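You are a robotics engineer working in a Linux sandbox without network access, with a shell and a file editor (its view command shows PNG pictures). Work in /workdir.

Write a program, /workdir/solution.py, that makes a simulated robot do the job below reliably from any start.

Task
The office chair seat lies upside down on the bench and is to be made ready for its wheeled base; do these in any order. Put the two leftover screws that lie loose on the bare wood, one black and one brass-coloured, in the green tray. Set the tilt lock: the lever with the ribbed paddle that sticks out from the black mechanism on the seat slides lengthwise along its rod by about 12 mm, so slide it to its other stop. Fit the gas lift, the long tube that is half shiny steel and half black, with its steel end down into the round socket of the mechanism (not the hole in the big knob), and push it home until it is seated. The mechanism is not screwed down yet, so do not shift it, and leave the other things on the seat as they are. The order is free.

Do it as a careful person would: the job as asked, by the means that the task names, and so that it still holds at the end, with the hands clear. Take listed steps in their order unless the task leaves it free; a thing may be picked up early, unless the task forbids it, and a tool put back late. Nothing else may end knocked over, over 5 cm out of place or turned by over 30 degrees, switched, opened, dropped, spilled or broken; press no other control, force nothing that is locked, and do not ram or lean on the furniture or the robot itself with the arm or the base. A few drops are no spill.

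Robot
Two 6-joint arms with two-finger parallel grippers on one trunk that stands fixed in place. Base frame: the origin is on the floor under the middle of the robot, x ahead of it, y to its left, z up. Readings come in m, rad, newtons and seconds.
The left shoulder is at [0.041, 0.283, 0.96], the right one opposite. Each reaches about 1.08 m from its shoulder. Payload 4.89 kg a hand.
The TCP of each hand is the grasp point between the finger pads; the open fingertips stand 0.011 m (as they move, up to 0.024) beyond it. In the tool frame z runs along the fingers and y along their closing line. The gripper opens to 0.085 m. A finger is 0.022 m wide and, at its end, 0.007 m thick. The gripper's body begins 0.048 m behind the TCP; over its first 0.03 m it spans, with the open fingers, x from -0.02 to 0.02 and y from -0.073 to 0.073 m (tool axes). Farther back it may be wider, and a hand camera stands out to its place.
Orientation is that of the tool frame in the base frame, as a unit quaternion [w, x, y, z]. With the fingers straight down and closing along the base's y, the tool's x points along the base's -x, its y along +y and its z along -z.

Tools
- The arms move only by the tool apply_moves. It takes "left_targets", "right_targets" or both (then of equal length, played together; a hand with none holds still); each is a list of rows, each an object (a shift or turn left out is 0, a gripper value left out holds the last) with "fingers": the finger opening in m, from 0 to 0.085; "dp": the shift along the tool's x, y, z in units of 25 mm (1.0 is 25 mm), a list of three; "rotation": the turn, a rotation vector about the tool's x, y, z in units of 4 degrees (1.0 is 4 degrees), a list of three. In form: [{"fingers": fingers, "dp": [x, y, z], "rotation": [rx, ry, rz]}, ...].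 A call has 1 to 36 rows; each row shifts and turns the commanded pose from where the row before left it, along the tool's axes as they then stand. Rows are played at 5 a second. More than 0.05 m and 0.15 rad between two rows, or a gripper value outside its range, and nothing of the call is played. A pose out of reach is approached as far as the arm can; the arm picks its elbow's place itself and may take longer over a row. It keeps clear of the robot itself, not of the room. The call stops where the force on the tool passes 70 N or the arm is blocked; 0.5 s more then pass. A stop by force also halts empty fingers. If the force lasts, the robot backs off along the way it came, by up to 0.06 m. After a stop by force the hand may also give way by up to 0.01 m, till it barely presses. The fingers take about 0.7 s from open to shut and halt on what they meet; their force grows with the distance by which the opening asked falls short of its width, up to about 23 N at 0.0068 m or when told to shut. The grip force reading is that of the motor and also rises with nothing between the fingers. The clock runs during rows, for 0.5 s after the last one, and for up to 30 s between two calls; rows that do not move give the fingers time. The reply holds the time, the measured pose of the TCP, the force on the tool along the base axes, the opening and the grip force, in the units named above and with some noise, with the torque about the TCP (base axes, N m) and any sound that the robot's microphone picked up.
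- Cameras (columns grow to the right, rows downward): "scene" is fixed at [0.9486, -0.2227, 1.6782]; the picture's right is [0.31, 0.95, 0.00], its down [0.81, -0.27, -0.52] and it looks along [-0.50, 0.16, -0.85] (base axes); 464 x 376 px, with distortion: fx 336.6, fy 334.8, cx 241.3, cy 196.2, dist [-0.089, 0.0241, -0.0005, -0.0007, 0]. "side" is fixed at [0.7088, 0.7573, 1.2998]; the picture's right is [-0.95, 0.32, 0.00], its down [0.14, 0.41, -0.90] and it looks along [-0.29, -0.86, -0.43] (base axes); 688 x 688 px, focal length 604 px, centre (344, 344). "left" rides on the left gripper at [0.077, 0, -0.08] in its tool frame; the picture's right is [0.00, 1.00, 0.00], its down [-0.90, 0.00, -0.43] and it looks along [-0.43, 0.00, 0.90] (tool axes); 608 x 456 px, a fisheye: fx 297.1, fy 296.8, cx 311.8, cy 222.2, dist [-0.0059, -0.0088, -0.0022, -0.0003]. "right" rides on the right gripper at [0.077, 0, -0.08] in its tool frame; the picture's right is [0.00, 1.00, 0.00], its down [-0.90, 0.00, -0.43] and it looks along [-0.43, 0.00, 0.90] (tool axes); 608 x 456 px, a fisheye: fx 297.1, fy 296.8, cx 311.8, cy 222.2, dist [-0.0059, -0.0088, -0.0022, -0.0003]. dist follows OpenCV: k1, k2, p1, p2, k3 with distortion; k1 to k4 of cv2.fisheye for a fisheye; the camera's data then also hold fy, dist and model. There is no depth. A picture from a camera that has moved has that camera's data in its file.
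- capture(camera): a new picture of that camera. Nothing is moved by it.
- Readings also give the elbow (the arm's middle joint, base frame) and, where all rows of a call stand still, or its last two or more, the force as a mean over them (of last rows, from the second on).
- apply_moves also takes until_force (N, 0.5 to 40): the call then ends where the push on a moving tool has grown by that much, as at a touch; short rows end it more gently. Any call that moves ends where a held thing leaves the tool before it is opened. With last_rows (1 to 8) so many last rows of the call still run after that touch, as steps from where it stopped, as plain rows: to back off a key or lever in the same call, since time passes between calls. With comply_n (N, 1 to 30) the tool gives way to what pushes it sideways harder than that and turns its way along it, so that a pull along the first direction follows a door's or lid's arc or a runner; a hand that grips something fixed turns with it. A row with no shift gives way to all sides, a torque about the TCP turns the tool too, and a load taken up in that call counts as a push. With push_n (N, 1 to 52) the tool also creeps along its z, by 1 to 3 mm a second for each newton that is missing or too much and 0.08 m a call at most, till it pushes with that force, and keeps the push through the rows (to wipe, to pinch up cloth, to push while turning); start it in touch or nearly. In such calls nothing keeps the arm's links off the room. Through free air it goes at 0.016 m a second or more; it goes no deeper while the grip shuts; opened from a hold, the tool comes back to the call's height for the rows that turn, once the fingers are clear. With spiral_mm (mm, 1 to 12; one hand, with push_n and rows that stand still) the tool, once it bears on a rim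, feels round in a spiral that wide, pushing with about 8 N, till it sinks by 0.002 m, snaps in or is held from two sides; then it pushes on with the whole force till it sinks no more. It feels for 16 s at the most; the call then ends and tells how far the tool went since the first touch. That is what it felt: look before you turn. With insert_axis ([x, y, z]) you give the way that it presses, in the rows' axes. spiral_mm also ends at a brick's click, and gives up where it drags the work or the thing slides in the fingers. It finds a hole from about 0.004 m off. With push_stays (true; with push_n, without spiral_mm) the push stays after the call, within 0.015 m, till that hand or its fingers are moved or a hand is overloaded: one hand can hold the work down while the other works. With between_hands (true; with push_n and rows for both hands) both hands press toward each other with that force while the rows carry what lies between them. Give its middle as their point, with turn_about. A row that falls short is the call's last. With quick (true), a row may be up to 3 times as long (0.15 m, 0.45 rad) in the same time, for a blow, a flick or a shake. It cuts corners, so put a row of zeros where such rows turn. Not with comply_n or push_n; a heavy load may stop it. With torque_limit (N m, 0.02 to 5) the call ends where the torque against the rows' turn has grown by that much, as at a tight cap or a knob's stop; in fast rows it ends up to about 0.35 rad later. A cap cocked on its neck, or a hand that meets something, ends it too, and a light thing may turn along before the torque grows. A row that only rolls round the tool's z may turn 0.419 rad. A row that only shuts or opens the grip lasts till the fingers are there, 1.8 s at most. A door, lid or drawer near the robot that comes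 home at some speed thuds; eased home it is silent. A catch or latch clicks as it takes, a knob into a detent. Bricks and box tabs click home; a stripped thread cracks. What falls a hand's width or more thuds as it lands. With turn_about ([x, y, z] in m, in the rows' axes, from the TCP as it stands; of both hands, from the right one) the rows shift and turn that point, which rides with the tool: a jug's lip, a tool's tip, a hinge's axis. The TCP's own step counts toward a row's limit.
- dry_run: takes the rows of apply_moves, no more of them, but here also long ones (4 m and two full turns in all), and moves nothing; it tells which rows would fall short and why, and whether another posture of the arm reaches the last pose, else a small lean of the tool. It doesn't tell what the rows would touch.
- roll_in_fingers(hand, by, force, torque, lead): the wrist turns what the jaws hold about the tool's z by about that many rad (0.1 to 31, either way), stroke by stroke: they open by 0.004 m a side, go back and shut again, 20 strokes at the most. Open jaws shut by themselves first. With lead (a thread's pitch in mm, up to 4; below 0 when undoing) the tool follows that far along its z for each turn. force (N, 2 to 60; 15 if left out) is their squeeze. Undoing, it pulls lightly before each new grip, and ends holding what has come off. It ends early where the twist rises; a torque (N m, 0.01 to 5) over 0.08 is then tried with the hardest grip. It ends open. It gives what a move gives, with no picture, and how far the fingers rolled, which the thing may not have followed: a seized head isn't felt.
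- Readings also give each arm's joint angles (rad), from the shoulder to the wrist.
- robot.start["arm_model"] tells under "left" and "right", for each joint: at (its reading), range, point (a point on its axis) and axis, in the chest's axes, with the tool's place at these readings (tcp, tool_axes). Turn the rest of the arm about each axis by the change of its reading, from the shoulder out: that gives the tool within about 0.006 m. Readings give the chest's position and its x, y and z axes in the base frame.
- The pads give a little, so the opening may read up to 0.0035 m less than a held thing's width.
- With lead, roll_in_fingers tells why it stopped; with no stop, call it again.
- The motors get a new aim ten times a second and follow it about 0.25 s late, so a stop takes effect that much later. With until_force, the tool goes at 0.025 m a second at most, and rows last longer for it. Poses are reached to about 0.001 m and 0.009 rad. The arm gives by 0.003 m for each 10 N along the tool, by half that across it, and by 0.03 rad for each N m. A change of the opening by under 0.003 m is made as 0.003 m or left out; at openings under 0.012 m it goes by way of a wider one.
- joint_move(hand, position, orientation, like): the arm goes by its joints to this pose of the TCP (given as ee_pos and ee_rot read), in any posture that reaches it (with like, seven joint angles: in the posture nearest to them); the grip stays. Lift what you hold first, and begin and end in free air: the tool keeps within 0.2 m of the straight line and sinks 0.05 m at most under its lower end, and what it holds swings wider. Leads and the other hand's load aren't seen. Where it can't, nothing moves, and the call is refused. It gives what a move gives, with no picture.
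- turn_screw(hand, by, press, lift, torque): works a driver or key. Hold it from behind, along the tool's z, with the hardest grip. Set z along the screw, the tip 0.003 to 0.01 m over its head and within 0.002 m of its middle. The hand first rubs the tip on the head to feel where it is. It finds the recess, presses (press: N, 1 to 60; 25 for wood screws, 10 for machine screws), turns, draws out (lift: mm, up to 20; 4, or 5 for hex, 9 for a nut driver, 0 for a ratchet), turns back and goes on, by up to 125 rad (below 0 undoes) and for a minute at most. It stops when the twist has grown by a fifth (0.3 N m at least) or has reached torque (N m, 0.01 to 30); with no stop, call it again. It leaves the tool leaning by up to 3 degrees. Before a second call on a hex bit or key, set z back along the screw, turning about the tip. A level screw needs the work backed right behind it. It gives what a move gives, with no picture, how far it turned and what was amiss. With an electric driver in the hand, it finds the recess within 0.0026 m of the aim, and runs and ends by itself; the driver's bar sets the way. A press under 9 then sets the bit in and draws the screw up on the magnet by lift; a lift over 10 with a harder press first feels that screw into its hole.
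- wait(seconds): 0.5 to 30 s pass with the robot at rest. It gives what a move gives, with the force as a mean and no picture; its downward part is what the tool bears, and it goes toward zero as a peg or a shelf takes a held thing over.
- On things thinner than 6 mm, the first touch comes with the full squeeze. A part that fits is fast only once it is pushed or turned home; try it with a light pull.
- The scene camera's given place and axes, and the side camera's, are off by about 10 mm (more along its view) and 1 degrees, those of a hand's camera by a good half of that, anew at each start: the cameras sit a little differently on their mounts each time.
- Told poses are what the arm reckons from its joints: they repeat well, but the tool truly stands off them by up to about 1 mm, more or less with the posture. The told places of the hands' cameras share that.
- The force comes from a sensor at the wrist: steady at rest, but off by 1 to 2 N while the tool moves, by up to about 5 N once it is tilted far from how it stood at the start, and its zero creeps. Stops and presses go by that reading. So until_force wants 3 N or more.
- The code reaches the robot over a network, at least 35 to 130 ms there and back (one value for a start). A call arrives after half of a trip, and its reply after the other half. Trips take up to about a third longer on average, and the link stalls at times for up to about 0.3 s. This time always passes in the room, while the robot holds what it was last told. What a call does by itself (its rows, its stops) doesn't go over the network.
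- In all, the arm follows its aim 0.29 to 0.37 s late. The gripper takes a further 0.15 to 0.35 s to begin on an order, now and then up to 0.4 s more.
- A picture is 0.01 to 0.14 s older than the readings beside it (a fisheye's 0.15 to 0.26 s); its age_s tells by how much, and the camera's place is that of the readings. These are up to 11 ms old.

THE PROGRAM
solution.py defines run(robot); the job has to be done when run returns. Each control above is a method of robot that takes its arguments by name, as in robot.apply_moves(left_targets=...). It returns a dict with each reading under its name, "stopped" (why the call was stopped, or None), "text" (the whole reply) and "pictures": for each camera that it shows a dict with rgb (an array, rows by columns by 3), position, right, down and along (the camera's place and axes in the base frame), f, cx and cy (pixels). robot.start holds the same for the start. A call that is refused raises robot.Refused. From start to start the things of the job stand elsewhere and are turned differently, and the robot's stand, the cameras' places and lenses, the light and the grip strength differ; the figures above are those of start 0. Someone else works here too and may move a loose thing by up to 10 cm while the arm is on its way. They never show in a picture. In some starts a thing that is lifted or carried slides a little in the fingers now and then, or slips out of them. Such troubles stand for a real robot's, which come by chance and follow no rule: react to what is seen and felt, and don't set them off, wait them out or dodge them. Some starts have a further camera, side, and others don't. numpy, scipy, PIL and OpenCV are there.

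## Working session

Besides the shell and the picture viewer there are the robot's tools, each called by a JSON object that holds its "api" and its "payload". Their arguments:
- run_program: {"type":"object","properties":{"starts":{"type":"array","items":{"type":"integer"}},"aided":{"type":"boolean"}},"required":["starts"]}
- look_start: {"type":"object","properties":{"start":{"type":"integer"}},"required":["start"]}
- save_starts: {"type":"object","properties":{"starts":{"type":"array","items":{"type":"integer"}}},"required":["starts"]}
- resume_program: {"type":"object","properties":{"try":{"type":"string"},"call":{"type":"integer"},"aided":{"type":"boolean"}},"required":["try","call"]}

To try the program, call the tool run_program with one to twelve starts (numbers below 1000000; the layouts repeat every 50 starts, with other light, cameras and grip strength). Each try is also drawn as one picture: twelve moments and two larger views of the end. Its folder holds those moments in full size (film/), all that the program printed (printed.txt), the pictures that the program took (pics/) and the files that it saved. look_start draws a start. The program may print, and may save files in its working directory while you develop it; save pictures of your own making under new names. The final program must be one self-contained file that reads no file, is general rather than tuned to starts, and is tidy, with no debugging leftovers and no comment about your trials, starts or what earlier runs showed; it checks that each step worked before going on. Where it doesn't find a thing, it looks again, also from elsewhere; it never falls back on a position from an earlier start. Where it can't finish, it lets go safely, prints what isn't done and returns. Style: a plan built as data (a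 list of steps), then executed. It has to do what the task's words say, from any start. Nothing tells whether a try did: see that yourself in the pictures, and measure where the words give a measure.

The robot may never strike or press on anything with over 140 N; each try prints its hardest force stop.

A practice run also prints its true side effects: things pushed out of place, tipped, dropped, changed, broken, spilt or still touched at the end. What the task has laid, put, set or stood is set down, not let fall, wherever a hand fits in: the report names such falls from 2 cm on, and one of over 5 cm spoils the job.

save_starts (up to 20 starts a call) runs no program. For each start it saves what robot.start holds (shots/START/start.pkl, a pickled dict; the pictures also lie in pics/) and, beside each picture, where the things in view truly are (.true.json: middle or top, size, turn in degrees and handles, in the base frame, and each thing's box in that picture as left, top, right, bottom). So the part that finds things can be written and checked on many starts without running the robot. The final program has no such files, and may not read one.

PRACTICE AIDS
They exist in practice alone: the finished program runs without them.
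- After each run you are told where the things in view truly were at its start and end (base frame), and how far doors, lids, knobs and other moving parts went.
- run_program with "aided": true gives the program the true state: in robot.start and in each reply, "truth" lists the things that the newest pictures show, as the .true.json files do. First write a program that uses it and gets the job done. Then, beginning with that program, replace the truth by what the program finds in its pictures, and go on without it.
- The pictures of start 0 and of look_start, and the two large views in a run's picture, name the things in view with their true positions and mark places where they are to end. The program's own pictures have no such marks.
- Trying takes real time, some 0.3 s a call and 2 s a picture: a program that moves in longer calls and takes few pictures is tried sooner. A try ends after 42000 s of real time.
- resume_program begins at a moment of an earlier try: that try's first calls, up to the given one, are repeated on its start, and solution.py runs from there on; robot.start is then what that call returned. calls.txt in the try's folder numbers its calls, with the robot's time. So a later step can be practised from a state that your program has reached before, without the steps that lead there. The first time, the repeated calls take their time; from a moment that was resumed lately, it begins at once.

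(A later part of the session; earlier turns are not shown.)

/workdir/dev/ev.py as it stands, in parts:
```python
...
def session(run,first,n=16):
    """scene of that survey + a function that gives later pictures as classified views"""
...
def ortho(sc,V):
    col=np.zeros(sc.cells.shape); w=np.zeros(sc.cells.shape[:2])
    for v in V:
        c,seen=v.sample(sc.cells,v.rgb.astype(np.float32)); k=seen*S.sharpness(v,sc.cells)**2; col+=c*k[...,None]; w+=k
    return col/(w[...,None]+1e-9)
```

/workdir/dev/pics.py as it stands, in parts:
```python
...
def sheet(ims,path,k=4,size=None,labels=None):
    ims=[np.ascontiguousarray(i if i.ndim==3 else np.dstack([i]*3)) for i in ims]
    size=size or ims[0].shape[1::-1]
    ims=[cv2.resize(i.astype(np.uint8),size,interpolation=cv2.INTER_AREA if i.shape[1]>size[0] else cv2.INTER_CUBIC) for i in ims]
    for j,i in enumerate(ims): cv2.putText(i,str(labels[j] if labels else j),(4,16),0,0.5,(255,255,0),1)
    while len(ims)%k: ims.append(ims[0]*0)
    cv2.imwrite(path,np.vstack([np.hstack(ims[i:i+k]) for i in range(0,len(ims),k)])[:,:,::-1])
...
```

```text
truly, parts that move: tilt housing turns from 0 (shut) to 14 (open) degrees: -0 at the start, -0 to -0 on the way, -0 at the end; gas lift sleeve turns from 0 (shut) to 360 (open) degrees: 0 at the start, -0.1 to 0.1 on the way, 0.1 at the end; sliding end of the gas lift slides from 0 (shut) to 85 (open) mm: 0.5 at the start, 0.3 to 1 on the way, 0.9 at the end; tilt tension knob turns from 0 (shut) to 1080 (open) degrees: 360 at the start, 360 to 360 on the way, 360 at the end; height lever turns from 0 (shut) to 25 (open) degrees: -0 at the start, -0 to -0 on the way, -0 at the end; left front armrest thread slides from 0 (shut) to 0 (open) mm: -0 at the start, -0 to -0 on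 the way, -0 at the end; right rear armrest thread slides from 0 (shut) to 0 (open) mm: -0 at the start, -0 to -0 on the way, -0 at the end; gas lift release pin slides from 0 (shut) to 7 (open) mm: -0 at the start, -0 to -0 on the way, -0 at the end
all done

start 7447: the program ran to its end; ended at 623 s after 287 calls; force stops 0; side effects: none; picture: runs/058_start7447/film.png
truly, at the start (base frame, m): extra long blackened cross-head screw middle [0.465, -0.085, 0.754], turned -90.0 degrees; green parts tray middle [0.287, -0.045, 0.762], turned 2.0 degrees; brass-coloured cross-head screw middle [0.327, 0.115, 0.764], turned -3.0 degrees; tilt housing middle [0.832, -0.103, 0.856], turned to -0.0 degrees (shut 0.0, open 14.0); scrap of clear wrapping film middle [0.616, -0.275, 0.83], its own corners [[0.596, -0.238, 0.825], [0.586, -0.307, 0.825], [0.635, -0.309, 0.825], [0.644, -0.251, 0.825]], 87% lying open; cross-head screw middle [0.665, -0.315, 0.815], turned -90.0 degrees; black screwdriver middle [0.693, -0.22, 0.838], turned -147.0 degrees; cross-head screw middle [0.799, -0.324, 0.815], turned -90.0 degrees; height lever middle [0.874, -0.315, 0.87], turned to -0.0 degrees (shut 0.0, open 25.0); tilt tension knob middle [0.79, -0.097, 0.911], turned to 360.0 degrees (shut 0.0, open 1080.0); washer middle [0.719, -0.099, 0.826], turned -90.0 degrees; cross-head screw middle [0.715, -0.087, 0.829], turned -78.0 degrees; cross-head screw middle [0.704, -0.081, 0.829], turned -62.0 degrees; gas lift middle [0.535, 0.216, 0.775], turned 90.0 degrees; long cross-head screw middle [0.706, -0.058, 0.829], turned -37.0 degrees; cross-head screw middle [0.758, 0.09, 0.815], turned -90.0 degrees
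truly, at the end (base frame, m): extra long blackened cross-head screw middle [0.305, -0.045, 0.758], turned -93.0 degrees; green parts tray middle [0.287, -0.045, 0.762], turned 2.0 degrees; brass-coloured cross-head screw middle [0.266, -0.053, 0.759], turned 26.0 degrees; tilt housing middle [0.831, -0.102, 0.856], turned to -0.0 degrees (shut 0.0, open 14.0); red screw tray middle [0.58, 0.56, 0.762], turned -90.0 degrees; scrap of clear wrapping film middle [0.615, -0.275, 0.83], its own corners [[0.596, -0.238, 0.825], [0.585, -0.306, 0.825], [0.635, -0.309, 0.825], [0.644, -0.25, 0.825]], 87% lying open; screw-in key middle [0.69, 0.632, 0.791], slid to -0.0 (shut 0.0, open 0.003); driver bit middle [0.69, 0.562, 0.77], turned to 0.0 degrees (shut 0.0, open 360.0); screw-out key middle [0.69, 0.658, 0.791], slid to -0.0 (shut 0.0, open 0.003); blue washer tray middle [0.58, 0.72, 0.762], turned -90.0 degrees; cordless screwdriver middle [0.69, 0.675, 0.77], turned 180.0 degrees
truly, parts that move: tilt housing turns from 0 (shut) to 14 (open) degrees: -0 at the start, -0 to -0 on the way, -0 at the end; height lever turns from 0 (shut) to 25 (open) degrees: -0 at the start, -0 to -0 on the way, -0 at the end; tilt tension knob turns from 0 (shut) to 1080 (open) degrees: 360 at the start, 360 to 360 on the way, 360 at the end; gas lift sleeve turns from 0 (shut) to 360 (open) degrees: 0 at the start, -0.1 to 0.1 on the way, 0.1 at the end; sliding end of the gas lift slides from 0 (shut) to 85 (open) mm: 0.5 at the start, 0.2 to 1 on the way, 1 at the end; front right plate thread slides from 0 (shut) to 0 (open) mm: -0 at the start, -0 to -0 on the way, -0 at the end; gas lift release pin slides from 0 (shut) to 7 (open) mm: -0 at the start, -0 to -0 on the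 way, -0 at the end; left front armrest thread slides from 0 (shut) to 0 (open) mm: -0 at the start, -0 to -0 on the way, -0 at the end
put the brass screw in the tray: the tray is no longer where it was
put the brass screw in the tray: the tray is no longer where it was
put the brass screw in the tray: the tray is no longer where it was
all done

start 7508: the program ran to its end; ended at 316 s after 159 calls; force stops 0; side effects: none; picture: runs/058_start7508/film.png
truly, at the start (base frame, m): extra long blackened cross-head screw middle [0.415, -0.085, 0.754], turned -90.0 degrees; green parts tray middle [0.301, -0.273, 0.762], turned -65.0 degrees; brass-coloured cross-head screw middle [0.339, 0.144, 0.764], turned 158.0 degrees; tilt housing middle [0.782, -0.103, 0.856], turned to -0.0 degrees (shut 0.0, open 14.0); cross-head screw middle [0.615, -0.315, 0.815], turned -90.0 degrees; height lever middle [0.824, -0.315, 0.87], turned to -0.0 degrees (shut 0.0, open 25.0); cross-head screw middle [0.749, -0.324, 0.815], turned -90.0 degrees; scrap of clear wrapping film middle [0.566, -0.275, 0.83], its own corners [[0.546, -0.238, 0.825], [0.536, -0.307, 0.825], [0.585, -0.309, 0.825], [0.594, -0.251, 0.825]], 87% lying open; black screwdriver middle [0.643, -0.22, 0.838], turned -147.0 degrees; tilt tension knob middle [0.74, -0.097, 0.911], turned to 360.0 degrees (shut 0.0, open 1080.0); left front armrest thread middle [0.575, 0.1, 0.79], slid to -0.0 (shut 0.0, open 0.0); long cross-head screw middle [0.656, -0.058, 0.829], turned -37.0 degrees; washer middle [0.833, -0.171, 0.826], turned -90.0 degrees; cross-head screw middle [0.654, -0.081, 0.829], turned -62.0 degrees; washer middle [0.669, -0.099, 0.826], turned -90.0 degrees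; cross-head screw middle [0.665, -0.087, 0.829], turned -78.0 degrees
truly, at the end (base frame, m): extra long blackened cross-head screw middle [0.291, -0.255, 0.758], turned -78.0 degrees; green parts tray middle [0.301, -0.273, 0.762], turned -65.0 degrees; brass-coloured cross-head screw middle [0.303, -0.27, 0.759], turned -35.0 degrees; tilt lock slide of the height lever middle [0.843, -0.048, 0.861], slid to 0.012 (shut 0.0, open 0.012); tilt housing middle [0.782, -0.103, 0.856], turned to -0.0 degrees (shut 0.0, open 14.0); cross-head screw middle [0.513, 0.592, 0.758], turned -114.0 degrees; red screw tray middle [0.53, 0.56, 0.762], turned -90.0 degrees; cross-head screw middle [0.551, 0.527, 0.758], turned -54.0 degrees; cross-head screw middle [0.542, 0.568, 0.758], turned 140.0 degrees; driver bit middle [0.64, 0.562, 0.77], turned to 0.0 degrees (shut 0.0, open 360.0); scrap of clear wrapping film middle [0.565, -0.275, 0.83], its own corners [[0.546, -0.238, 0.825], [0.536, -0.307, 0.825], [0.585, -0.309, 0.825], [0.594, -0.251, 0.825]], 87% lying open; cross-head screw middle [0.615, -0.315, 0.815], turned -90.0 degrees; blue washer tray middle [0.53, 0.72, 0.762], turned -90.0 degrees; cordless screwdriver middle [0.64, 0.675, 0.77], turned 180.0 degrees; cross-head screw middle [0.749, -0.324, 0.815], turned -90.0 degrees; black screwdriver middle [0.643, -0.22, 0.838], turned -147.0 degrees
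truly, parts that move: tilt housing turns from 0 (shut) to 14 (open) degrees: -0 at the start, -0 to -0 on the way, -0 at the end; height lever turns from 0 (shut) to 25 (open) degrees: -0 at the start, -0 to -0 on the way, -0 at the end; tilt tension knob turns from 0 (shut) to 1080 (open) degrees: 360 at the start, 360 to 360 on the way, 360 at the end; left front armrest thread slides from 0 (shut) to 0 (open) mm: -0 at the start, -0 to -0 on the way, -0 at the end; gas lift sleeve turns from 0 (shut) to 360 (open) degrees: 0 at the start, 0 to 0.2 on the way, 0.2 at the end; sliding end of the gas lift slides from 0 (shut) to 85 (open) mm: 0.5 at the start, 0.3 to 1.1 on the way, 1 at the end; tilt lock slide of the height lever slides from 0 (shut) to 12 (open) mm: 0 at the start, 0 to 12 on the way, 12 at the end; front right plate thread slides from 0 (shut) to 0 (open) mm: -0 at the start, -0 to -0 on the way, -0 at the end
all done

start 7619: the program ran to its end; ended at 395 s after 198 calls; force stops 0; side effects: none; picture: runs/058_start7619/film.png
truly, at the start (base frame, m): extra long blackened cross-head screw middle [0.415, -0.035, 0.754], turned -90.0 degrees; green parts tray middle [0.278, -0.198, 0.762], turned 166.0 degrees; brass-coloured cross-head screw middle [0.383, 0.229, 0.764], turned 103.0 degrees; tilt housing middle [0.782, -0.053, 0.856], turned to -0.0 degrees (shut 0.0, open 14.0); cross-head screw middle [0.615, -0.265, 0.815], turned -90.0 degrees; left front armrest thread middle [0.575, 0.15, 0.79], slid to -0.0 (shut 0.0, open 0.0); scrap of clear wrapping film middle [0.566, -0.225, 0.83], its own corners [[0.546, -0.188, 0.825], [0.536, -0.257, 0.825], [0.585, -0.259, 0.825], [0.594, -0.201, 0.825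]], 87% lying open; cross-head screw middle [0.749, -0.274, 0.815], turned -90.0 degrees; height lever middle [0.824, -0.265, 0.87], turned to -0.0 degrees (shut 0.0, open 25.0); gas lift middle [0.485, 0.266, 0.775], turned 90.0 degrees; cross-head screw middle [0.708, 0.14, 0.815], turned -90.0 degrees; gas lift sleeve middle [0.629, 0.266, 0.775], turned to 0.0 degrees (shut 0.0, open 360.0); long cross-head screw middle [0.656, -0.008, 0.829], turned -37.0 degrees; cross-head screw middle [0.654, -0.031, 0.829], turned -62.0 degrees; black screwdriver middle [0.643, -0.17, 0.838], turned -147.0 degrees; tilt tension knob middle [0.74, -0.047, 0.911], turned to 360.0 degrees (shut 0.0, open 1080.0)
truly, at the end (base frame, m): extra long blackened cross-head screw middle [0.26, -0.193, 0.758], turned 168.0 degrees; green parts tray middle [0.278, -0.198, 0.762], turned 166.0 degrees; brass-coloured cross-head screw middle [0.298, -0.195, 0.758], turned 161.0 degrees; tilt lock slide of the height lever middle [0.841, 0.003, 0.861], slid to 0.012 (shut 0.0, open 0.012); tilt housing middle [0.781, -0.052, 0.856], turned to -0.0 degrees (shut 0.0, open 14.0); cross-head screw middle [0.524, 0.574, 0.758], turned 174.0 degrees; cross-head screw middle [0.513, 0.6, 0.758], turned -82.0 degrees; cross-head screw middle [0.551, 0.577, 0.758], turned -54.0 degrees; cross-head screw middle [0.518, 0.624, 0.758], turned -126.0 degrees; red screw tray middle [0.53, 0.61, 0.762], turned -90.0 degrees; cross-head screw middle [0.542, 0.618, 0.758], turned 140.0 degrees; cross-head screw middle [0.513, 0.642, 0.758], turned -114.0 degrees; driver bit middle [0.64, 0.612, 0.77], turned to 0.0 degrees (shut 0.0, open 360.0); screw-in key middle [0.64, 0.682, 0.791], slid to -0.0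 (shut 0.0, open 0.003); screw-out key middle [0.64, 0.708, 0.791], slid to -0.0 (shut 0.0, open 0.003); cross-head screw middle [0.615, -0.265, 0.815], turned -90.0 degrees
truly, parts that move: tilt housing turns from 0 (shut) to 14 (open) degrees: -0 at the start, -0 to -0 on the way, -0 at the end; left front armrest thread slides from 0 (shut) to 0 (open) mm: -0 at the start, -0 to -0 on the way, -0 at the end; height lever turns from 0 (shut) to 25 (open) degrees: -0 at the start, -0 to -0 on the way, -0 at the end; gas lift sleeve turns from 0 (shut) to 360 (open) degrees: 0 at the start, -0.1 to 0 on the way, -0 at the end; tilt tension knob turns from 0 (shut) to 1080 (open) degrees: 360 at the start, 360 to 360 on the way, 360 at the end; right rear armrest thread slides from 0 (shut) to 0 (open) mm: -0 at the start, -0 to -0 on the way, -0 at the end; rear right plate thread slides from 0 (shut) to 0 (open) mm: -0 at the start, -0 to -0 on the way, -0 at the end; gas lift release pin slides from 0 (shut) to 7 (open) mm: -0 at the start, -0 to -0 on the way, -0 at the end
put the black screw in the tray: the black screw slipped out of the fingers
all done

start 7730: the program ran to its end; ended at 322 s after 153 calls; force stops 0; side effects: none; picture: runs/058_start7730/film.png
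truly, at the start (base frame, m): extra long blackened cross-head screw middle [0.515, -0.035, 0.754], turned -90.0 degrees; green parts tray middle [0.344, -0.144, 0.762], turned -81.0 degrees; brass-coloured cross-head screw middle [0.427, 0.163, 0.764], turned 17.0 degrees; tilt housing middle [0.882, -0.053, 0.856], turned to -0.0 degrees (shut 0.0, open 14.0); scrap of clear wrapping film middle [0.666, -0.225, 0.83], its own corners [[0.646, -0.188, 0.825], [0.636, -0.257, 0.825], [0.685, -0.259, 0.825], [0.694, -0.201, 0.825]], 87% lying open; gas lift middle [0.585, 0.266, 0.775], turned 90.0 degrees; black screwdriver middle [0.743, -0.17, 0.838], turned -147.0 degrees; long cross-head screw middle [0.756, -0.008, 0.829], turned -37.0 degrees; cross-head screw middle [0.808, 0.14, 0.815], turned -90.0 degrees; gas lift sleeve middle [0.729, 0.266, 0.775], turned to 0.0 degrees (shut 0.0, open 360.0); cross-head screw middle [0.754, -0.031, 0.829], turned -62.0 degrees; cross-head screw middle [0.765, -0.037, 0.829], turned -78.0 degrees; tilt tension knob middle [0.84, -0.047, 0.911], turned to 360.0 degrees (shut 0.0, open 1080.0); washer middle [0.769, -0.049, 0.826], turned -90.0 degrees; sliding end of the gas lift middle [0.78, 0.266, 0.775], slid to 0.0005 (shut 0.0, open 0.085)
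truly, at the end (base frame, m): extra long blackened cross-head screw middle [0.34, -0.124, 0.758], turned -93.0 degrees; green parts tray middle [0.344, -0.144, 0.762], turned -81.0 degrees; brass-coloured cross-head screw middle [0.355, -0.163, 0.758], turned 63.0 degrees; tilt lock slide of the height lever middle [0.942, 0.002, 0.861], slid to 0.012 (shut 0.0, open 0.012); tilt housing middle [0.88, -0.053, 0.856], turned to -0.0 degrees (shut 0.0, open 14.0); red screw tray middle [0.63, 0.61, 0.762], turned -90.0 degrees; scrap of clear wrapping film middle [0.666, -0.225, 0.83], its own corners [[0.646, -0.188, 0.825], [0.636, -0.256, 0.825], [0.685, -0.259, 0.825], [0.694, -0.2, 0.825]], 87% lying open
truly, parts that move: tilt housing turns from 0 (shut) to 14 (open) degrees: -0 at the start, -0 to -0 on the way, -0 at the end; gas lift sleeve turns from 0 (shut) to 360 (open) degrees: 0 at the start, -0.1 to 0 on the way, -0 at the end; tilt tension knob turns from 0 (shut) to 1080 (open) degrees: 360 at the start, 360 to 360 on the way, 360 at the end; sliding end of the gas lift slides from 0 (shut) to 85 (open) mm: 0.5 at the start, 0.3 to 1 on the way, 1 at the end; height lever turns from 0 (shut) to 25 (open) degrees: -0 at the start, -0 to -0 on the way, -0 at the end; gas lift release pin slides from 0 (shut) to 7 (open) mm: -0 at the start, -0 to -0 on the way, -0 at the end; left front armrest thread slides from 0 (shut) to 0 (open) mm: -0 at the start, -0 to -0 on the way, -0 at the end; right bench drawer slides from 0 (shut) to 330 (open) mm: 0 at the start, 0 to 0 on the way, 0 at the end
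all done

start 7841: the program ran to its end; ended at 309 s after 164 calls; force stops 0; side effects: none; picture: runs/058_start7841/film.png
truly, at the start (base frame, m): extra long blackened cross-head screw middle [0.465, -0.035, 0.754], turned -90.0 degrees; green parts tray middle [0.321, -0.139, 0.762], turned -67.0 degrees; brass-coloured cross-head screw middle [0.313, 0.03, 0.764], turned -136.0 degrees; tilt housing middle [0.832, -0.053, 0.856], turned to -0.0 degrees (shut 0.0, open 14.0); scrap of clear wrapping film middle [0.616, -0.225, 0.83], its own corners [[0.596, -0.188, 0.825], [0.586, -0.257, 0.825], [0.635, -0.259, 0.825], [0.644, -0.201, 0.825]], 87% lying open; cross-head screw middle [0.665, -0.265, 0.815], turned -90.0 degrees; black screwdriver middle [0.693, -0.17, 0.838], turned -147.0 degrees; cross-head screw middle [0.799, -0.274, 0.815], turned -90.0 degrees; long cross-head screw middle [0.706, -0.008, 0.829], turned -37.0 degrees; height lever middle [0.874, -0.265, 0.87], turned to -0.0 degrees (shut 0.0, open 25.0); gas lift middle [0.535, 0.266, 0.775], turned 90.0 degrees; cross-head screw middle [0.758, 0.14, 0.815], turned -90.0 degrees; cross-head screw middle [0.704, -0.031, 0.829], turned -62.0 degrees; cross-head screw middle [0.715, -0.037, 0.829], turned -78.0 degrees; tilt tension knob middle [0.79, -0.047, 0.911], turned to 360.0 degrees (shut 0.0, open 1080.0); washer middle [0.719, -0.049, 0.826], turned -90.0 degrees
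truly, at the end (base frame, m): extra long blackened cross-head screw middle [0.313, -0.121, 0.758], turned -93.0 degrees; green parts tray middle [0.321, -0.139, 0.762], turned -67.0 degrees; brass-coloured cross-head screw middle [0.337, -0.155, 0.759], turned -82.0 degrees; tilt lock slide of the height lever middle [0.892, 0.001, 0.861], slid to 0.012 (shut 0.0, open 0.012); tilt housing middle [0.83, -0.054, 0.856], turned to -0.0 degrees (shut 0.0, open 14.0); cross-head screw middle [0.574, 0.574, 0.758], turned 174.0 degrees; cross-head screw middle [0.563, 0.6, 0.758], turned -82.0 degrees; red screw tray middle [0.58, 0.61, 0.762], turned -90.0 degrees; cross-head screw middle [0.601, 0.577, 0.758], turned -54.0 degrees; scrap of clear wrapping film middle [0.615, -0.225, 0.83], its own corners [[0.596, -0.188, 0.825], [0.585, -0.257, 0.825], [0.635, -0.259, 0.825], [0.644, -0.201, 0.825]], 87% lying open
truly, parts that move: tilt housing turns from 0 (shut) to 14 (open) degrees: -0 at the start, -0 to -0 on the way, -0 at the end; height lever turns from 0 (shut) to 25 (open) degrees: -0 at the start, -0 to -0 on the way, -0 at the end; tilt tension knob turns from 0 (shut) to 1080 (open) degrees: 360 at the start, 360 to 360 on the way, 360 at the end; gas lift sleeve turns from 0 (shut) to 360 (open) degrees: 0 at the start, 0 to 0.3 on the way, 0.3 at the end; sliding end of the gas lift slides from 0 (shut) to 85 (open) mm: 0.5 at the start, 0 to 0.7 on the way, 0.7 at the end; tilt lock slide of the height lever slides from 0 (shut) to 12 (open) mm: 0 at the start, 0 to 12 on the way, 12 at the end; gas lift release pin slides from 0 (shut) to 7 (open) mm: -0 at the start, -0 to -0 on the way, -0 at the end; left front armrest thread slides from 0 (shut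) to 0 (open) mm: -0 at the start, -0 to -0 on the way, -0 at the end
all done

start 7942: the program ran to its end; ended at 329 s after 155 calls; force stops 0; side effects: none; picture: runs/058_start7942/film.png
truly, at the start (base frame, m): extra long blackened cross-head screw middle [0.465, -0.085, 0.754], turned -90.0 degrees; green parts tray middle [0.304, -0.252, 0.762], turned -32.0 degrees; brass-coloured cross-head screw middle [0.284, -0.064, 0.764], turned -139.0 degrees; tilt housing middle [0.832, -0.103, 0.856], turned to -0.0 degrees (shut 0.0, open 14.0); cross-head screw middle [0.665, -0.315, 0.815], turned -90.0 degrees; left front armrest thread middle [0.625, 0.1, 0.79], slid to -0.0 (shut 0.0, open 0.0); scrap of clear wrapping film middle [0.616, -0.275, 0.83], its own corners [[0.596, -0.238, 0.825], [0.586, -0.307, 0.825], [0.635, -0.309, 0.825], [0.644, -0.251, 0.825]], 87% lying open; gas lift middle [0.535, 0.216, 0.775], turned 90.0 degrees; cross-head screw middle [0.799, -0.324, 0.815], turned -90.0 degrees; cross-head screw middle [0.758, 0.09, 0.815], turned -90.0 degrees; gas lift sleeve middle [0.679, 0.216, 0.775], turned to 0.0 degrees (shut 0.0, open 360.0); long cross-head screw middle [0.706, -0.058, 0.829], turned -37.0 degrees; cross-head screw middle [0.704, -0.081, 0.829], turned -62.0 degrees; height lever middle [0.874, -0.315, 0.87], turned to -0.0 degrees (shut 0.0, open 25.0); sliding end of the gas lift middle [0.73, 0.216, 0.775], slid to 0.0005 (shut 0.0, open 0.085); tilt tension knob middle [0.79, -0.097, 0.911], turned to 360.0 degrees (shut 0.0, open 1080.0)
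truly, at the end (base frame, m): extra long blackened cross-head screw middle [0.287, -0.243, 0.758], turned -78.0 degrees; green parts tray middle [0.304, -0.252, 0.762], turned -32.0 degrees; brass-coloured cross-head screw middle [0.313, -0.26, 0.759], turned -124.0 degrees; tilt lock slide of the height lever middle [0.893, -0.048, 0.861], slid to 0.012 (shut 0.0, open 0.012); tilt housing middle [0.832, -0.103, 0.856], turned to -0.0 degrees (shut 0.0, open 14.0); red screw tray middle [0.58, 0.56, 0.762], turned -90.0 degrees; scrap of clear wrapping film middle [0.616, -0.275, 0.83], its own corners [[0.596, -0.238, 0.825], [0.586, -0.307, 0.825], [0.635, -0.309, 0.825], [0.644, -0.251, 0.825]], 87% lying open; blue washer tray middle [0.58, 0.72, 0.762], turned -90.0 degrees
truly, parts that move: tilt housing turns from 0 (shut) to 14 (open) degrees: -0 at the start, -0 to -0 on the way, -0 at the end; left front armrest thread slides from 0 (shut) to 0 (open) mm: -0 at the start, -0 to -0 on the way, -0 at the end; gas lift sleeve turns from 0 (shut) to 360 (open) degrees: 0 at the start, -0.2 to 0 on the way, -0.2 at the end; height lever turns from 0 (shut) to 25 (open) degrees: -0 at the start, -0 to -0 on the way, -0 at the end; sliding end of the gas lift slides from 0 (shut) to 85 (open) mm: 0.5 at the start, 0.3 to 1.1 on the way, 1.1 at the end; tilt tension knob turns from 0 (shut) to 1080 (open) degrees: 360 at the start, 360 to 360 on the way, 360 at the end; front right plate thread slides from 0 (shut) to 0 (open) mm: -0 at the start, -0 to -0 on the way, -0 at the end; gas lift release pin slides from 0 (shut) to 7 (open) mm: -0 at the start, -0 to -0 on the way, -0 at the end
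all done

start 8016: the program ran to its end; ended at 326 s after 166 calls; force stops 0; side effects: none; picture: runs/058_start8016/film.png
truly, at the start (base frame, m): extra long blackened cross-head screw middle [0.465, -0.035, 0.754], turned -90.0 degrees; green parts tray middle [0.358, -0.239, 0.762], turned 38.0 degrees; brass-coloured cross-head screw middle [0.526, -0.166, 0.764], turned -177.0 degrees; tilt housing middle [0.832, -0.053, 0.856], turned to -0.0 degrees (shut 0.0, open 14.0); scrap of clear wrapping film middle [0.616, -0.225, 0.83], its own corners [[0.596, -0.188, 0.825], [0.586, -0.257, 0.825], [0.635, -0.259, 0.825], [0.644, -0.201, 0.825]], 87% lying open; cross-head screw middle [0.665, -0.265, 0.815], turned -90.0 degrees; black screwdriver middle [0.693, -0.17, 0.838], turned -147.0 degrees; long cross-head screw middle [0.706, -0.008, 0.829], turned -37.0 degrees; tilt tension knob middle [0.79, -0.047, 0.911], turned to 360.0 degrees (shut 0.0, open 1080.0); cross-head screw middle [0.799, -0.274, 0.815], turned -90.0 degrees; cross-head screw middle [0.704, -0.031, 0.829], turned -62.0 degrees; cross-head screw middle [0.715, -0.037, 0.829], turned -78.0 degrees; washer middle [0.719, -0.049, 0.826], turned -90.0 degrees; cross-head screw middle [0.758, 0.14, 0.815], turned -90.0 degrees; height lever middle [0.874, -0.265, 0.87], turned to -0.0 degrees (shut 0.0, open 25.0); cross-head screw middle [0.804, 0.042, 0.829], turned 18.0 degrees
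truly, at the end (base frame, m): extra long blackened cross-head screw middle [0.374, -0.228, 0.758], turned -108.0 degrees; green parts tray middle [0.358, -0.239, 0.762], turned 38.0 degrees; brass-coloured cross-head screw middle [0.351, -0.249, 0.758], turned -99.0 degrees; tilt lock slide of the height lever middle [0.892, 0.003, 0.861], slid to 0.012 (shut 0.0, open 0.012); tilt housing middle [0.831, -0.052, 0.856], turned to -0.0 degrees (shut 0.0, open 14.0); cross-head screw middle [0.574, 0.574, 0.758], turned 174.0 degrees; cross-head screw middle [0.563, 0.6, 0.758], turned -82.0 degrees; cross-head screw middle [0.568, 0.624, 0.758], turned -126.0 degrees; red screw tray middle [0.58, 0.61, 0.762], turned -90.0 degrees; cross-head screw middle [0.601, 0.577, 0.758], turned -54.0 degrees; cross-head screw middle [0.563, 0.642, 0.758], turned -114.0 degrees; cross-head screw middle [0.592, 0.618, 0.758], turned 140.0 degrees; scrap of clear wrapping film middle [0.615, -0.225, 0.83], its own corners [[0.596, -0.188, 0.825], [0.586, -0.256, 0.825], [0.635, -0.259, 0.825], [0.644, -0.201, 0.825]], 87% lying open
truly, parts that move: tilt housing turns from 0 (shut) to 14 (open) degrees: -0 at the start, -0 to -0 on the way, -0 at the end; tilt tension knob turns from 0 (shut) to 1080 (open) degrees: 360 at the start, 360 to 360 on the way, 360 at the end; height lever turns from 0 (shut) to 25 (open) degrees: -0 at the start, -0 to -0 on the way, -0 at the end; gas lift sleeve turns from 0 (shut) to 360 (open) degrees: 0 at the start, 0 to 0 on the way, -0 at the end; sliding end of the gas lift slides from 0 (shut) to 85 (open) mm: 0.5 at the start, 0.3 to 1 on the way, 0.9 at the end; left front armrest thread slides from 0 (shut) to 0 (open) mm: -0 at the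 start, -0 to -0 on the way, -0 at the end; gas lift release pin slides from 0 (shut) to 7 (open) mm: -0 at the start, -0 to -0 on the way, -0 at the end; right bench drawer slides from 0 (shut) to 330 (open) mm: 0 at the start, 0 to 0 on the way, 0 at the end
all done

start 8127: the program ran to its end; ended at 498 s after 238 calls; force stops 0; side effects: none; picture: runs/058_start8127/film.png
truly, at the start (base frame, m): extra long blackened cross-head screw middle [0.465, -0.035, 0.754], turned -90.0 degrees; green parts tray middle [0.43, -0.152, 0.762], turned -71.0 degrees; brass-coloured cross-head screw middle [0.398, -0.036, 0.764], turned -124.0 degrees; tilt housing middle [0.832, -0.053, 0.856], turned to -0.0 degrees (shut 0.0, open 14.0); cross-head screw middle [0.758, 0.14, 0.815], turned -90.0 degrees; left front armrest thread middle [0.625, 0.15, 0.79], slid to -0.0 (shut 0.0, open 0.0); gas lift sleeve middle [0.679, 0.266, 0.775], turned to 0.0 degrees (shut 0.0, open 360.0); cross-head screw middle [0.809, 0.063, 0.829], turned 62.0 degrees; long cross-head screw middle [0.706, -0.008, 0.829], turned -37.0 degrees; tilt tension knob middle [0.79, -0.047, 0.911], turned to 360.0 degrees (shut 0.0, open 1080.0); cross-head screw middle [0.804, 0.042, 0.829], turned 18.0 degrees; gas lift middle [0.535, 0.266, 0.775], turned 90.0 degrees; cross-head screw middle [0.823, 0.04, 0.829], turned -11.0 degrees; scrap of clear wrapping film middle [0.616, -0.225, 0.83], its own corners [[0.596, -0.188, 0.825], [0.586, -0.257, 0.825], [0.635, -0.259, 0.825], [0.644, -0.201, 0.825]], 87% lying open; cross-head screw middle [0.704, -0.031, 0.829], turned -62.0 degrees; cross-head screw middle [0.665, -0.265, 0.815], turned -90.0 degrees
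truly, at the end (base frame, m): extra long blackened cross-head screw middle [0.424, -0.134, 0.758], turned -93.0 degrees; green parts tray middle [0.43, -0.152, 0.762], turned -71.0 degrees; brass-coloured cross-head screw middle [0.431, -0.172, 0.759], turned -91.0 degrees; tilt housing middle [0.832, -0.053, 0.856], turned to -0.0 degrees (shut 0.0, open 14.0); cross-head screw middle [0.574, 0.574, 0.758], turned 174.0 degrees; cross-head screw middle [0.563, 0.6, 0.758], turned -82.0 degrees; cross-head screw middle [0.568, 0.624, 0.758], turned -126.0 degrees; red screw tray middle [0.58, 0.61, 0.762], turned -90.0 degrees; cross-head screw middle [0.601, 0.577, 0.758], turned -54.0 degrees; cross-head screw middle [0.563, 0.642, 0.758], turned -114.0 degrees; cross-head screw middle [0.592, 0.618, 0.758], turned 140.0 degrees; washer middle [0.568, 0.729, 0.755], turned -90.0 degrees; driver bit middle [0.696, 0.622, 0.77], turned to -0.0 degrees (shut 0.0, open 360.0); washer middle [0.592, 0.728, 0.755], turned -90.0 degrees; screw-in key middle [0.694, 0.692, 0.791], slid to -0.0 (shut 0.0, open 0.003); washer middle [0.563, 0.756, 0.755], turned -90.0 degrees
truly, parts that move: tilt housing turns from 0 (shut) to 14 (open) degrees: -0 at the start, -0 to -0 on the way, -0 at the end; left front armrest thread slides from 0 (shut) to 0 (open) mm: -0 at the start, -0 to -0 on the way, -0 at the end; gas lift sleeve turns from 0 (shut) to 360 (open) degrees: 0 at the start, 0 to 0 on the way, 0 at the end; tilt tension knob turns from 0 (shut) to 1080 (open) degrees: 360 at the start, 360 to 360 on the way, 360 at the end; height lever turns from 0 (shut) to 25 (open) degrees: -0 at the start, -0 to -0 on the way, -0 at the end; gas lift release pin slides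 from 0 (shut) to 7 (open) mm: -0 at the start, -0 to -0 on the way, -0 at the end; right bench drawer slides from 0 (shut) to 330 (open) mm: 0 at the start, 0 to 0 on the way, 0 at the end; tilt lock slide of the height lever slides from 0 (shut) to 12 (open) mm: 0 at the start, 0 to 0 on the way, 0 at the end
stand the gas lift in the socket: the left hand did not get to [0.499 0.263 1.165] (stopped in row 16 (left hand): the held thing left the tool; the commanded pose is now the measured one)
stand the gas lift in the socket: there is no room to take the gas lift
stand the gas lift in the socket: there is no room to take the gas lift
stand the gas lift in the socket: there is no room to take the gas lift
stand the gas lift in the socket: there is no room to take the gas lift
stand the gas lift in the socket: there is no room to take the gas lift
stand the gas lift in the socket: there is no room to take the gas lift
not done: stand the gas lift in the socket; push the gas lift home; slide the tilt lock; let go of the gas lift
```

View /workdir/runs/058_start8127/film.png

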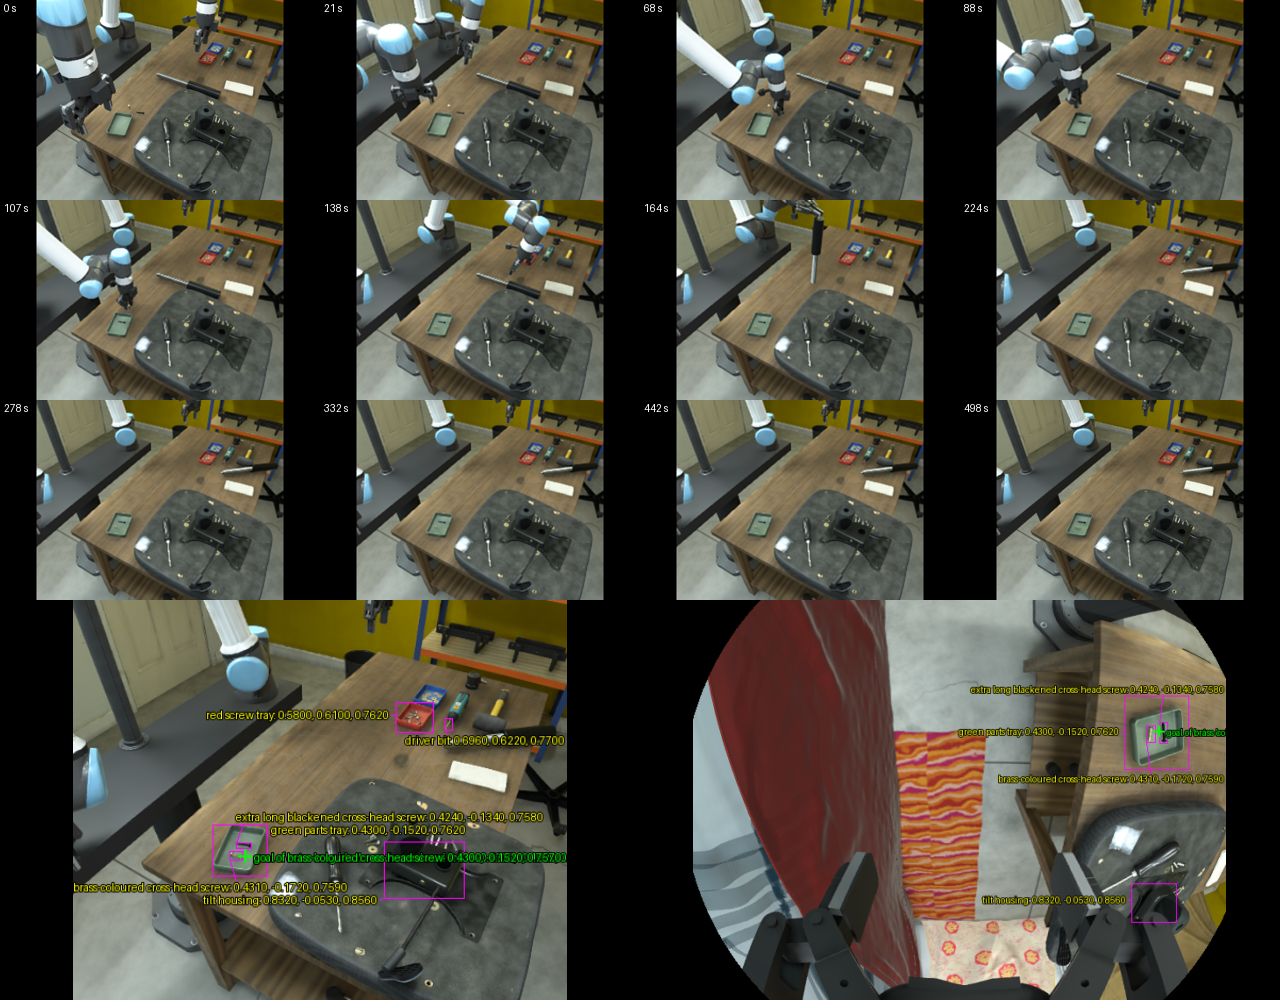

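```bash
cd /workdir && cat dev/ev.py dev/pics.py; grep -n -v capture runs/058_start8127/calls.txt | cut -c1-200 | sed -n 55,100p
```

```text
import sys,time,glob,pickle,os,importlib,types
sys.path.insert(0,'/workdir/dev')
import numpy as np,cv2
from pics import *
np.set_printoptions(precision=4,suppress=True,linewidth=170)
S=types.ModuleType('S')
exec(compile(''.join(open(f).read() for f in sorted(glob.glob('/workdir/src/*.py'))),'sol','exec'),S.__dict__)
RUNS=['022_start1']+[f'023_start{s}' for s in (0,3,8,11,16,28,29)]
def startof(run): return int(run.split('start')[1])
def survey(run,fresh=False):
    P=load(run+'/')[:12] if False else [p for p in load(run) ][:12]
    f=f'/workdir/v/cal_{run}.pkl'
    if fresh or not os.path.exists(f):
        V=[S.View(d,c,0.085,np.zeros(6)) for n,c,d in P]
        pickle.dump(S.calibrate(V),open(f,'wb'))
    m,pts=pickle.load(open(f,'rb'))
    return [S.View(d,c,0.085,m[c]) for n,c,d in P],m,pts
def ready(run):
    V,m,pts=survey(run); b=S.bench_level(pts); bp=pts[abs(pts[:,2]-b)<0.003]
    W={h:S.wood_colour([v for v in V if v.hand==h],bp) for h in S.HANDS}
    for v in V: S.classify(v,W[v.hand])
    return V,m,b,W
REG=(np.array([0.17,-0.45]),np.array([1.0,0.55]))
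def views_of(run,nums,opening=0.085):
    V,m,b,W=ready(run); out=[]
    for n,c,d in load(run):
        if n in nums:
            v=S.View(d,c,opening,m[c]); S.classify(v,W[c]); out.append(v)
    return out
def scene_of(run,first,n=12):
    """the survey whose first picture has that number"""
    P=[p for p in load(run) if p[0]>=first]
    V=[S.View(d,c,0.085,np.zeros(6)) for _,c,d in P[:n]]
    m,pts=S.calibrate(V); b=S.bench_level(pts); bp=pts[abs(pts[:,2]-b)<0.003]
    W={h:S.wood_colour([v for v in V if v.hand==h],bp) for h in S.HANDS}
    for v in V: S.classify(v,W[v.hand])
    return S.Scene(V,b),V
def session(run,first,n=16):
    """scene of that survey + a function that gives later pictures as classified views"""
    P=[p for p in load(run) if p[0]>=first]
    V=[S.View(d,c,0.085,np.zeros(6)) for _,c,d in P[:n]]
    m,pts=S.calibrate(V); b=S.bench_level(pts); bp=pts[abs(pts[:,2]-b)<0.003]
    W={h:S.wood_colour([v for v in V if v.hand==h],bp) for h in S.HANDS}
    for v in V: S.classify(v,W[v.hand])
    def view(k,opening=0.085):
        _,c,d=[p for p in P if p[0]==k][0]; v=S.View(d,c,opening,m[c]); S.classify(v,W[c]); return v
    return S.Scene(V,b),V,view
def ortho(sc,V):
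    col=np.zeros(sc.cells.shape); w=np.zeros(sc.cells.shape[:2])
    for v in V:
        c,seen=v.sample(sc.cells,v.rgb.astype(np.float32)); k=seen*S.sharpness(v,sc.cells)**2; col+=c*k[...,None]; w+=k
    return col/(w[...,None]+1e-9)
import glob,json,os,cv2,numpy as np
def load(run,cams=('left','right'),first=False):
    out=[]
    for f in sorted(glob.glob(f'/workdir/runs/{run}'+('' if 'start' in run else '*')+'/pics/*.png')):
        n,c=os.path.basename(f)[:-4].split('_')
        if c not in cams or (int(n)==0 and not first): continue
        d=json.load(open(f[:-4]+'.json')); d['rgb']=cv2.imread(f)[:,:,::-1].copy()
        out.append((int(n),c,d))
    return out
def sheet(ims,path,k=4,size=None,labels=None):
    ims=[np.ascontiguousarray(i if i.ndim==3 else np.dstack([i]*3)) for i in ims]
    size=size or ims[0].shape[1::-1]
    ims=[cv2.resize(i.astype(np.uint8),size,interpolation=cv2.INTER_AREA if i.shape[1]>size[0] else cv2.INTER_CUBIC) for i in ims]
    for j,i in enumerate(ims): cv2.putText(i,str(labels[j] if labels else j),(4,16),0,0.5,(255,255,0),1)
    while len(ims)%k: ims.append(ims[0]*0)
    cv2.imwrite(path,np.vstack([np.hstack(ims[i:i+k]) for i in range(0,len(ims),k)])[:,:,::-1])
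def truth(s):
    N={}
    for f in glob.glob(f'/workdir/shots/{s%50}/pics/*.true.json'):
        for t in json.load(open(f))['things']: N.setdefault(t['name'],t)
    blk=np.array(N['extra long blackened cross-head screw']['centre']); d=blk-[0.415,-0.035,0.754]
    return dict(black=blk,brass=np.array(N['brass-coloured cross-head screw']['centre']),tray=np.array(N['green parts tray']['centre']),tray_yaw=N['green parts tray']['yaw'],off=d,socket=d+[0.8203,-0.0537,0.8777],knob=d+[0.74,-0.047,0.954],shoulder=d+[0.542,0.266,0.775])
if __name__=='__main__':
    import sys
    P=load(sys.argv[1],('left','right','side','scene'))
    if len(sys.argv)>2: P=[p for p in P if str(p[0]) in sys.argv[2:]]
    sheet([p[2]['rgb'] for p in P],'/workdir/v/a.png',4 if len(P)>6 else 3 if len(P)>4 else 2,(456,342) if len(P)>6 else (608,456),[f'{p[0]} {p[1]}' for p in P])
82:82 159.2 s apply_moves
83:83 160.5 s apply_moves
85:85 164.5 s apply_moves
86:86 165.8 s apply_moves
87:87 168.6 s apply_moves
88:88 172.5 s apply_moves
91:91 176.5 s apply_moves
94:94 181.1 s apply_moves
97:97 185.2 s apply_moves
100:100 190.6 s apply_moves
103:103 194.6 s apply_moves
106:106 197.5 s apply_moves
109:109 201.9 s apply_moves
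112:112 224.2 s apply_moves
113:113 229.2 s apply_moves
116:116 233.1 s apply_moves
119:119 237.7 s apply_moves
122:122 241.9 s apply_moves
125:125 247.2 s apply_moves
128:128 251.2 s apply_moves
131:131 254.2 s apply_moves
134:134 258.5 s apply_moves
137:137 278.1 s apply_moves
138:138 283.1 s apply_moves
141:141 287.1 s apply_moves
144:144 291.6 s apply_moves
147:147 295.8 s apply_moves
150:150 301.2 s apply_moves
153:153 305.2 s apply_moves
156:156 308.3 s apply_moves
159:159 312.7 s apply_moves
162:162 332.4 s apply_moves
163:163 337.4 s apply_moves
166:166 341.4 s apply_moves
169:169 346.0 s apply_moves
172:172 350.2 s apply_moves
175:175 355.5 s apply_moves
178:178 359.5 s apply_moves
181:181 362.5 s apply_moves
184:184 366.9 s apply_moves
187:187 386.4 s apply_moves
188:188 391.4 s apply_moves
191:191 395.4 s apply_moves
194:194 399.9 s apply_moves
197:197 404.1 s apply_moves
200:200 409.4 s apply_moves
```

```bash
cd /workdir && ls runs/058_start8127/film && sed -n 70,90p runs/058_start8127/calls.txt && cat > dev/t1.py <<'E'
from ev import *
run='058_start8127'
sc,V,view=session(run,89)
print(sc.bench,sc.lift,sc.mechanism)
o=ortho(sc,V)
print(sc.cells[0,0],sc.cells[-1,-1],o.shape)
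ims=[cv2.imread(f'/workdir/runs/{run}/film/'+f)[:,:,::-1] for f in sorted(os.listdir(f'/workdir/runs/{run}/film'))[6:8]]
L=[v for v in V if v.hand=='left']
sheet(ims+[L[i].rgb for i in (0,3,6,7)],'/workdir/v/a.png',3,(608,456))
pickle.dump(None,open('/dev/null','wb'))
E
dev/py dev/t1.py; cat src/f_scene.py
```

```text
00_0s.png
01_21s.png
02_68s.png
03_88s.png
04_107s.png
05_138s.png
06_164s.png
07_224s.png
08_278s.png
09_332s.png
10_442s.png
11_498s.png
70 134.6 s dry_run
71 134.7 s dry_run
72 138.2 s apply_moves
73 138.3 s capture
74 140.7 s apply_moves
75 142.2 s apply_moves
76 146.9 s apply_moves
77 148.3 s apply_moves
78 150.6 s apply_moves
79 150.7 s capture
80 155.5 s apply_moves
81 155.6 s capture
82 159.2 s apply_moves
83 160.5 s apply_moves
84 160.6 s capture
85 164.5 s apply_moves
86 165.8 s apply_moves
87 168.6 s apply_moves
88 172.5 s apply_moves
89 172.6 s capture
90 172.7 s capture
0.7502273730049893 None Thing(at=array([ 0.871 , -0.0545,  0.8782]), angle=np.float64(-3.0), score=np.float32(0.89331526))
[ 0.1    -0.5     0.7502] [1.096  0.796  0.7502] (250, 325, 3)
# ---------------------------------------------------------------- the bench and its free room

WORKSPACE = np.array([0.1, -0.5]), np.array([1.1, 0.52])
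IN_REACH = WORKSPACE[0], np.array([1.1, 0.8])
CELL = 0.004
SEAT_HEIGHT, CLUTTER_HEIGHT = 0.095, 0.04
BEAM_FRONT, BEAM_TOP = 0.18, 0.88


def around(point, reach):
    return point - reach, point + reach


def filled_hull(mask):
    hull = np.zeros(mask.shape, np.uint8)
    if mask.any():
        cv2.fillConvexPoly(hull, cv2.convexHull(cv2.findNonZero(mask.astype(np.uint8))), 1)
    return hull > 0


def largest_patch(mask):
    labels, _ = ndimage.label(mask)
    return mask & (labels == np.bincount(labels[mask], minlength=1).argmax())


class Scene:
    """Where everything is, as a set of views from all around shows it; what they do not show is None."""

    def __init__(self, views, bench):
        self.bench = bench
        self.cells = grid(*IN_REACH, bench, CELL)
        self.tray = self.if_sure(find_tray(views, WORKSPACE, bench), 0.35)
        self.lift = self.if_sure(find_lift(views, IN_REACH, bench), 0.37)
        self.mechanism = self.if_sure(find_mechanism(views, WORKSPACE, bench), 0.74)
        self.seat = self.find_seat(views)
        self.bare, self.clutter = self.find_floor(views)
        region = self.cells[self.bare].min(axis=0)[:2], np.minimum(self.cells[self.bare].max(axis=0)[:2], WORKSPACE[1])
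        self.screws = {kind: self.if_sure(find_screw(views, region, bench, kind, 0.0015, self.is_bare, self.tray), 0.38)
                       for kind in SCREW_LENGTH}

    @staticmethod
    def if_sure(thing, score):
        return thing if thing.score > score else None

    def find_seat(self, views):
        """The cells under the seat: at its widest levels, nearly all views show dull cloth there."""
        solid = np.zeros(self.cells.shape[:2], bool)
        for level in (0.055, 0.07):
            samples = [view.sample(self.cells + UP * level, view.dull) for view in views]
            solid |= sum(dull * seen for dull, seen in samples) > 0.7 * sum(seen for _, seen in samples)
        core = largest_patch(ndimage.binary_opening(solid & (self.cells[..., 0] > BEAM_FRONT + 0.08), iterations=4))
        return filled_hull(ndimage.binary_dilation(core, iterations=12, mask=solid))

    def find_floor(self, views):
        """The cells of bare wood, and those under other things; beside a bulky thing, two views that show wood are enough."""
        wood = largest_patch(ndimage.binary_opening(fuse(views, self.cells, "wood")[0] > 0.7, iterations=3))
        top, bulky = filled_hull(wood), self.seat | self.under(self.lift, LIFT_SHAPE, 0.004)
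        glimpsed = np.sort([np.multiply(*view.sample(self.cells, view.wood)) for view in views], axis=0)[-2] > 0.7
        by_tray, by_bulky = self.under(self.tray, TRAY_SHAPE, 0.028), ndimage.binary_dilation(bulky, iterations=9)
        wood = ndimage.binary_closing(wood | (by_tray | by_bulky & glimpsed) & ndimage.binary_erosion(top, iterations=4), iterations=3)
        return (ndimage.binary_erosion(wood & ~bulky, iterations=2) & ~self.under(self.tray, TRAY_SHAPE),
                ndimage.binary_opening(top & ~(wood | bulky | by_tray), iterations=2))

    def under(self, thing, shape, margin=0.0):
        return beside(self.cells, shape, thing.at, thing.angle) < margin if thing else np.zeros(self.cells.shape[:2], bool)

    def index(self, points):
        return np.moveaxis((points - self.cells[0, 0]) / CELL, -1, 0)

    def is_bare(self, points):
        return ndimage.map_coordinates(self.bare, self.index(points)[:2], order=0)

    def room(self, *without, hollow_tray=False):
        """A function that tells how far points are from all that stands on the bench, except the named things."""
        parts = [(self.seat, SEAT_HEIGHT), (self.clutter, CLUTTER_HEIGHT), (self.cells[..., 0] < BEAM_FRONT, BEAM_TOP - self.bench),
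                 (self.under(self.mechanism, [(-KNOB_TO_SOCKET - KNOB_RADIUS, 0.03, KNOB_RADIUS)]), KNOB_HEIGHT)]
        if "tray" not in without:
            inside = self.under(self.tray, TRAY_SHAPE, -0.006) & hollow_tray
            parts.append((self.under(self.tray, TRAY_SHAPE, 0.003) & ~inside, TRAY_HEIGHT))
        if "lift" not in without:
            parts += [(self.under(self.lift, [box]), SLEEVE_RADIUS + box[2]) for box in LIFT_SHAPE]
        for kind, screw in self.screws.items():
            if screw and kind not in without:
                half, height = (0.006, SCREW_LENGTH[kind]) if screw.upright else (SCREW_LENGTH[kind] / 2, 0.012)
                parts.append((self.under(screw, [(-half, half, 0.006)]), height))
        heights = np.max([mask * height for mask, height in parts], axis=0)
        distance = ndimage.distance_transform_edt(heights[..., None] <= np.arange(0, 0.25, CELL)) * CELL - CELL / 2
        return lambda points: ndimage.map_coordinates(distance, self.index(points), order=1, mode="nearest")


def hand_points(opening):
    """Points on a gripper with its camera and wrist, in the tool frame."""
    camera = block([0.03, 0.1], [-0.02, 0.02], [-0.135, -0.068])
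    plug = block([-0.065, -0.03], [-0.02, 0.02], [-0.15, -0.09])
    wrist = block([-0.04, 0.04], [-0.04, 0.04], [-0.2, -0.11])
    return np.unique(np.vstack([outline(part) for part in gripper_parts(opening) + [camera, plug, wrist]]).round(4), axis=0)


def clearance(room, points, poses):
    return room(np.vstack([place + points @ rot.T for place, rot in poses])).min()


def lowest(points, rot):
    return (points @ rot[2]).min()


def carry_path(room, points, start, end, floor):
    """A low way from above start to above end that keeps the points clear, if there is one."""
    detours = [0 * UP] + [0.07 * heading(angle) for angle in range(0, 360, 45)]
    for height in (TRAY_HEIGHT + 0.012, 0.065, SEAT_HEIGHT + 0.035):
        z = floor + height - min(lowest(points, start[1]), lowest(points, end[1]))
        first, last = (at_height(start[0], z), start[1]), (at_height(end[0], z), end[1])
        wanted = min(0.008, clearance(room, points, [first, last]) - 0.001)
        paths = [[first, (first[0] + a, first[1]), (last[0] + b, last[1]), last] for a in detours for b in detours]
        paths.sort(key=lambda path: np.linalg.norm(np.diff([place for place, _ in path], axis=0), axis=1).sum())
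        for path in paths:
            if clearance(room, points, poses_along(path, 0.015, 0.15)) > wanted:
                return path
    return None
```

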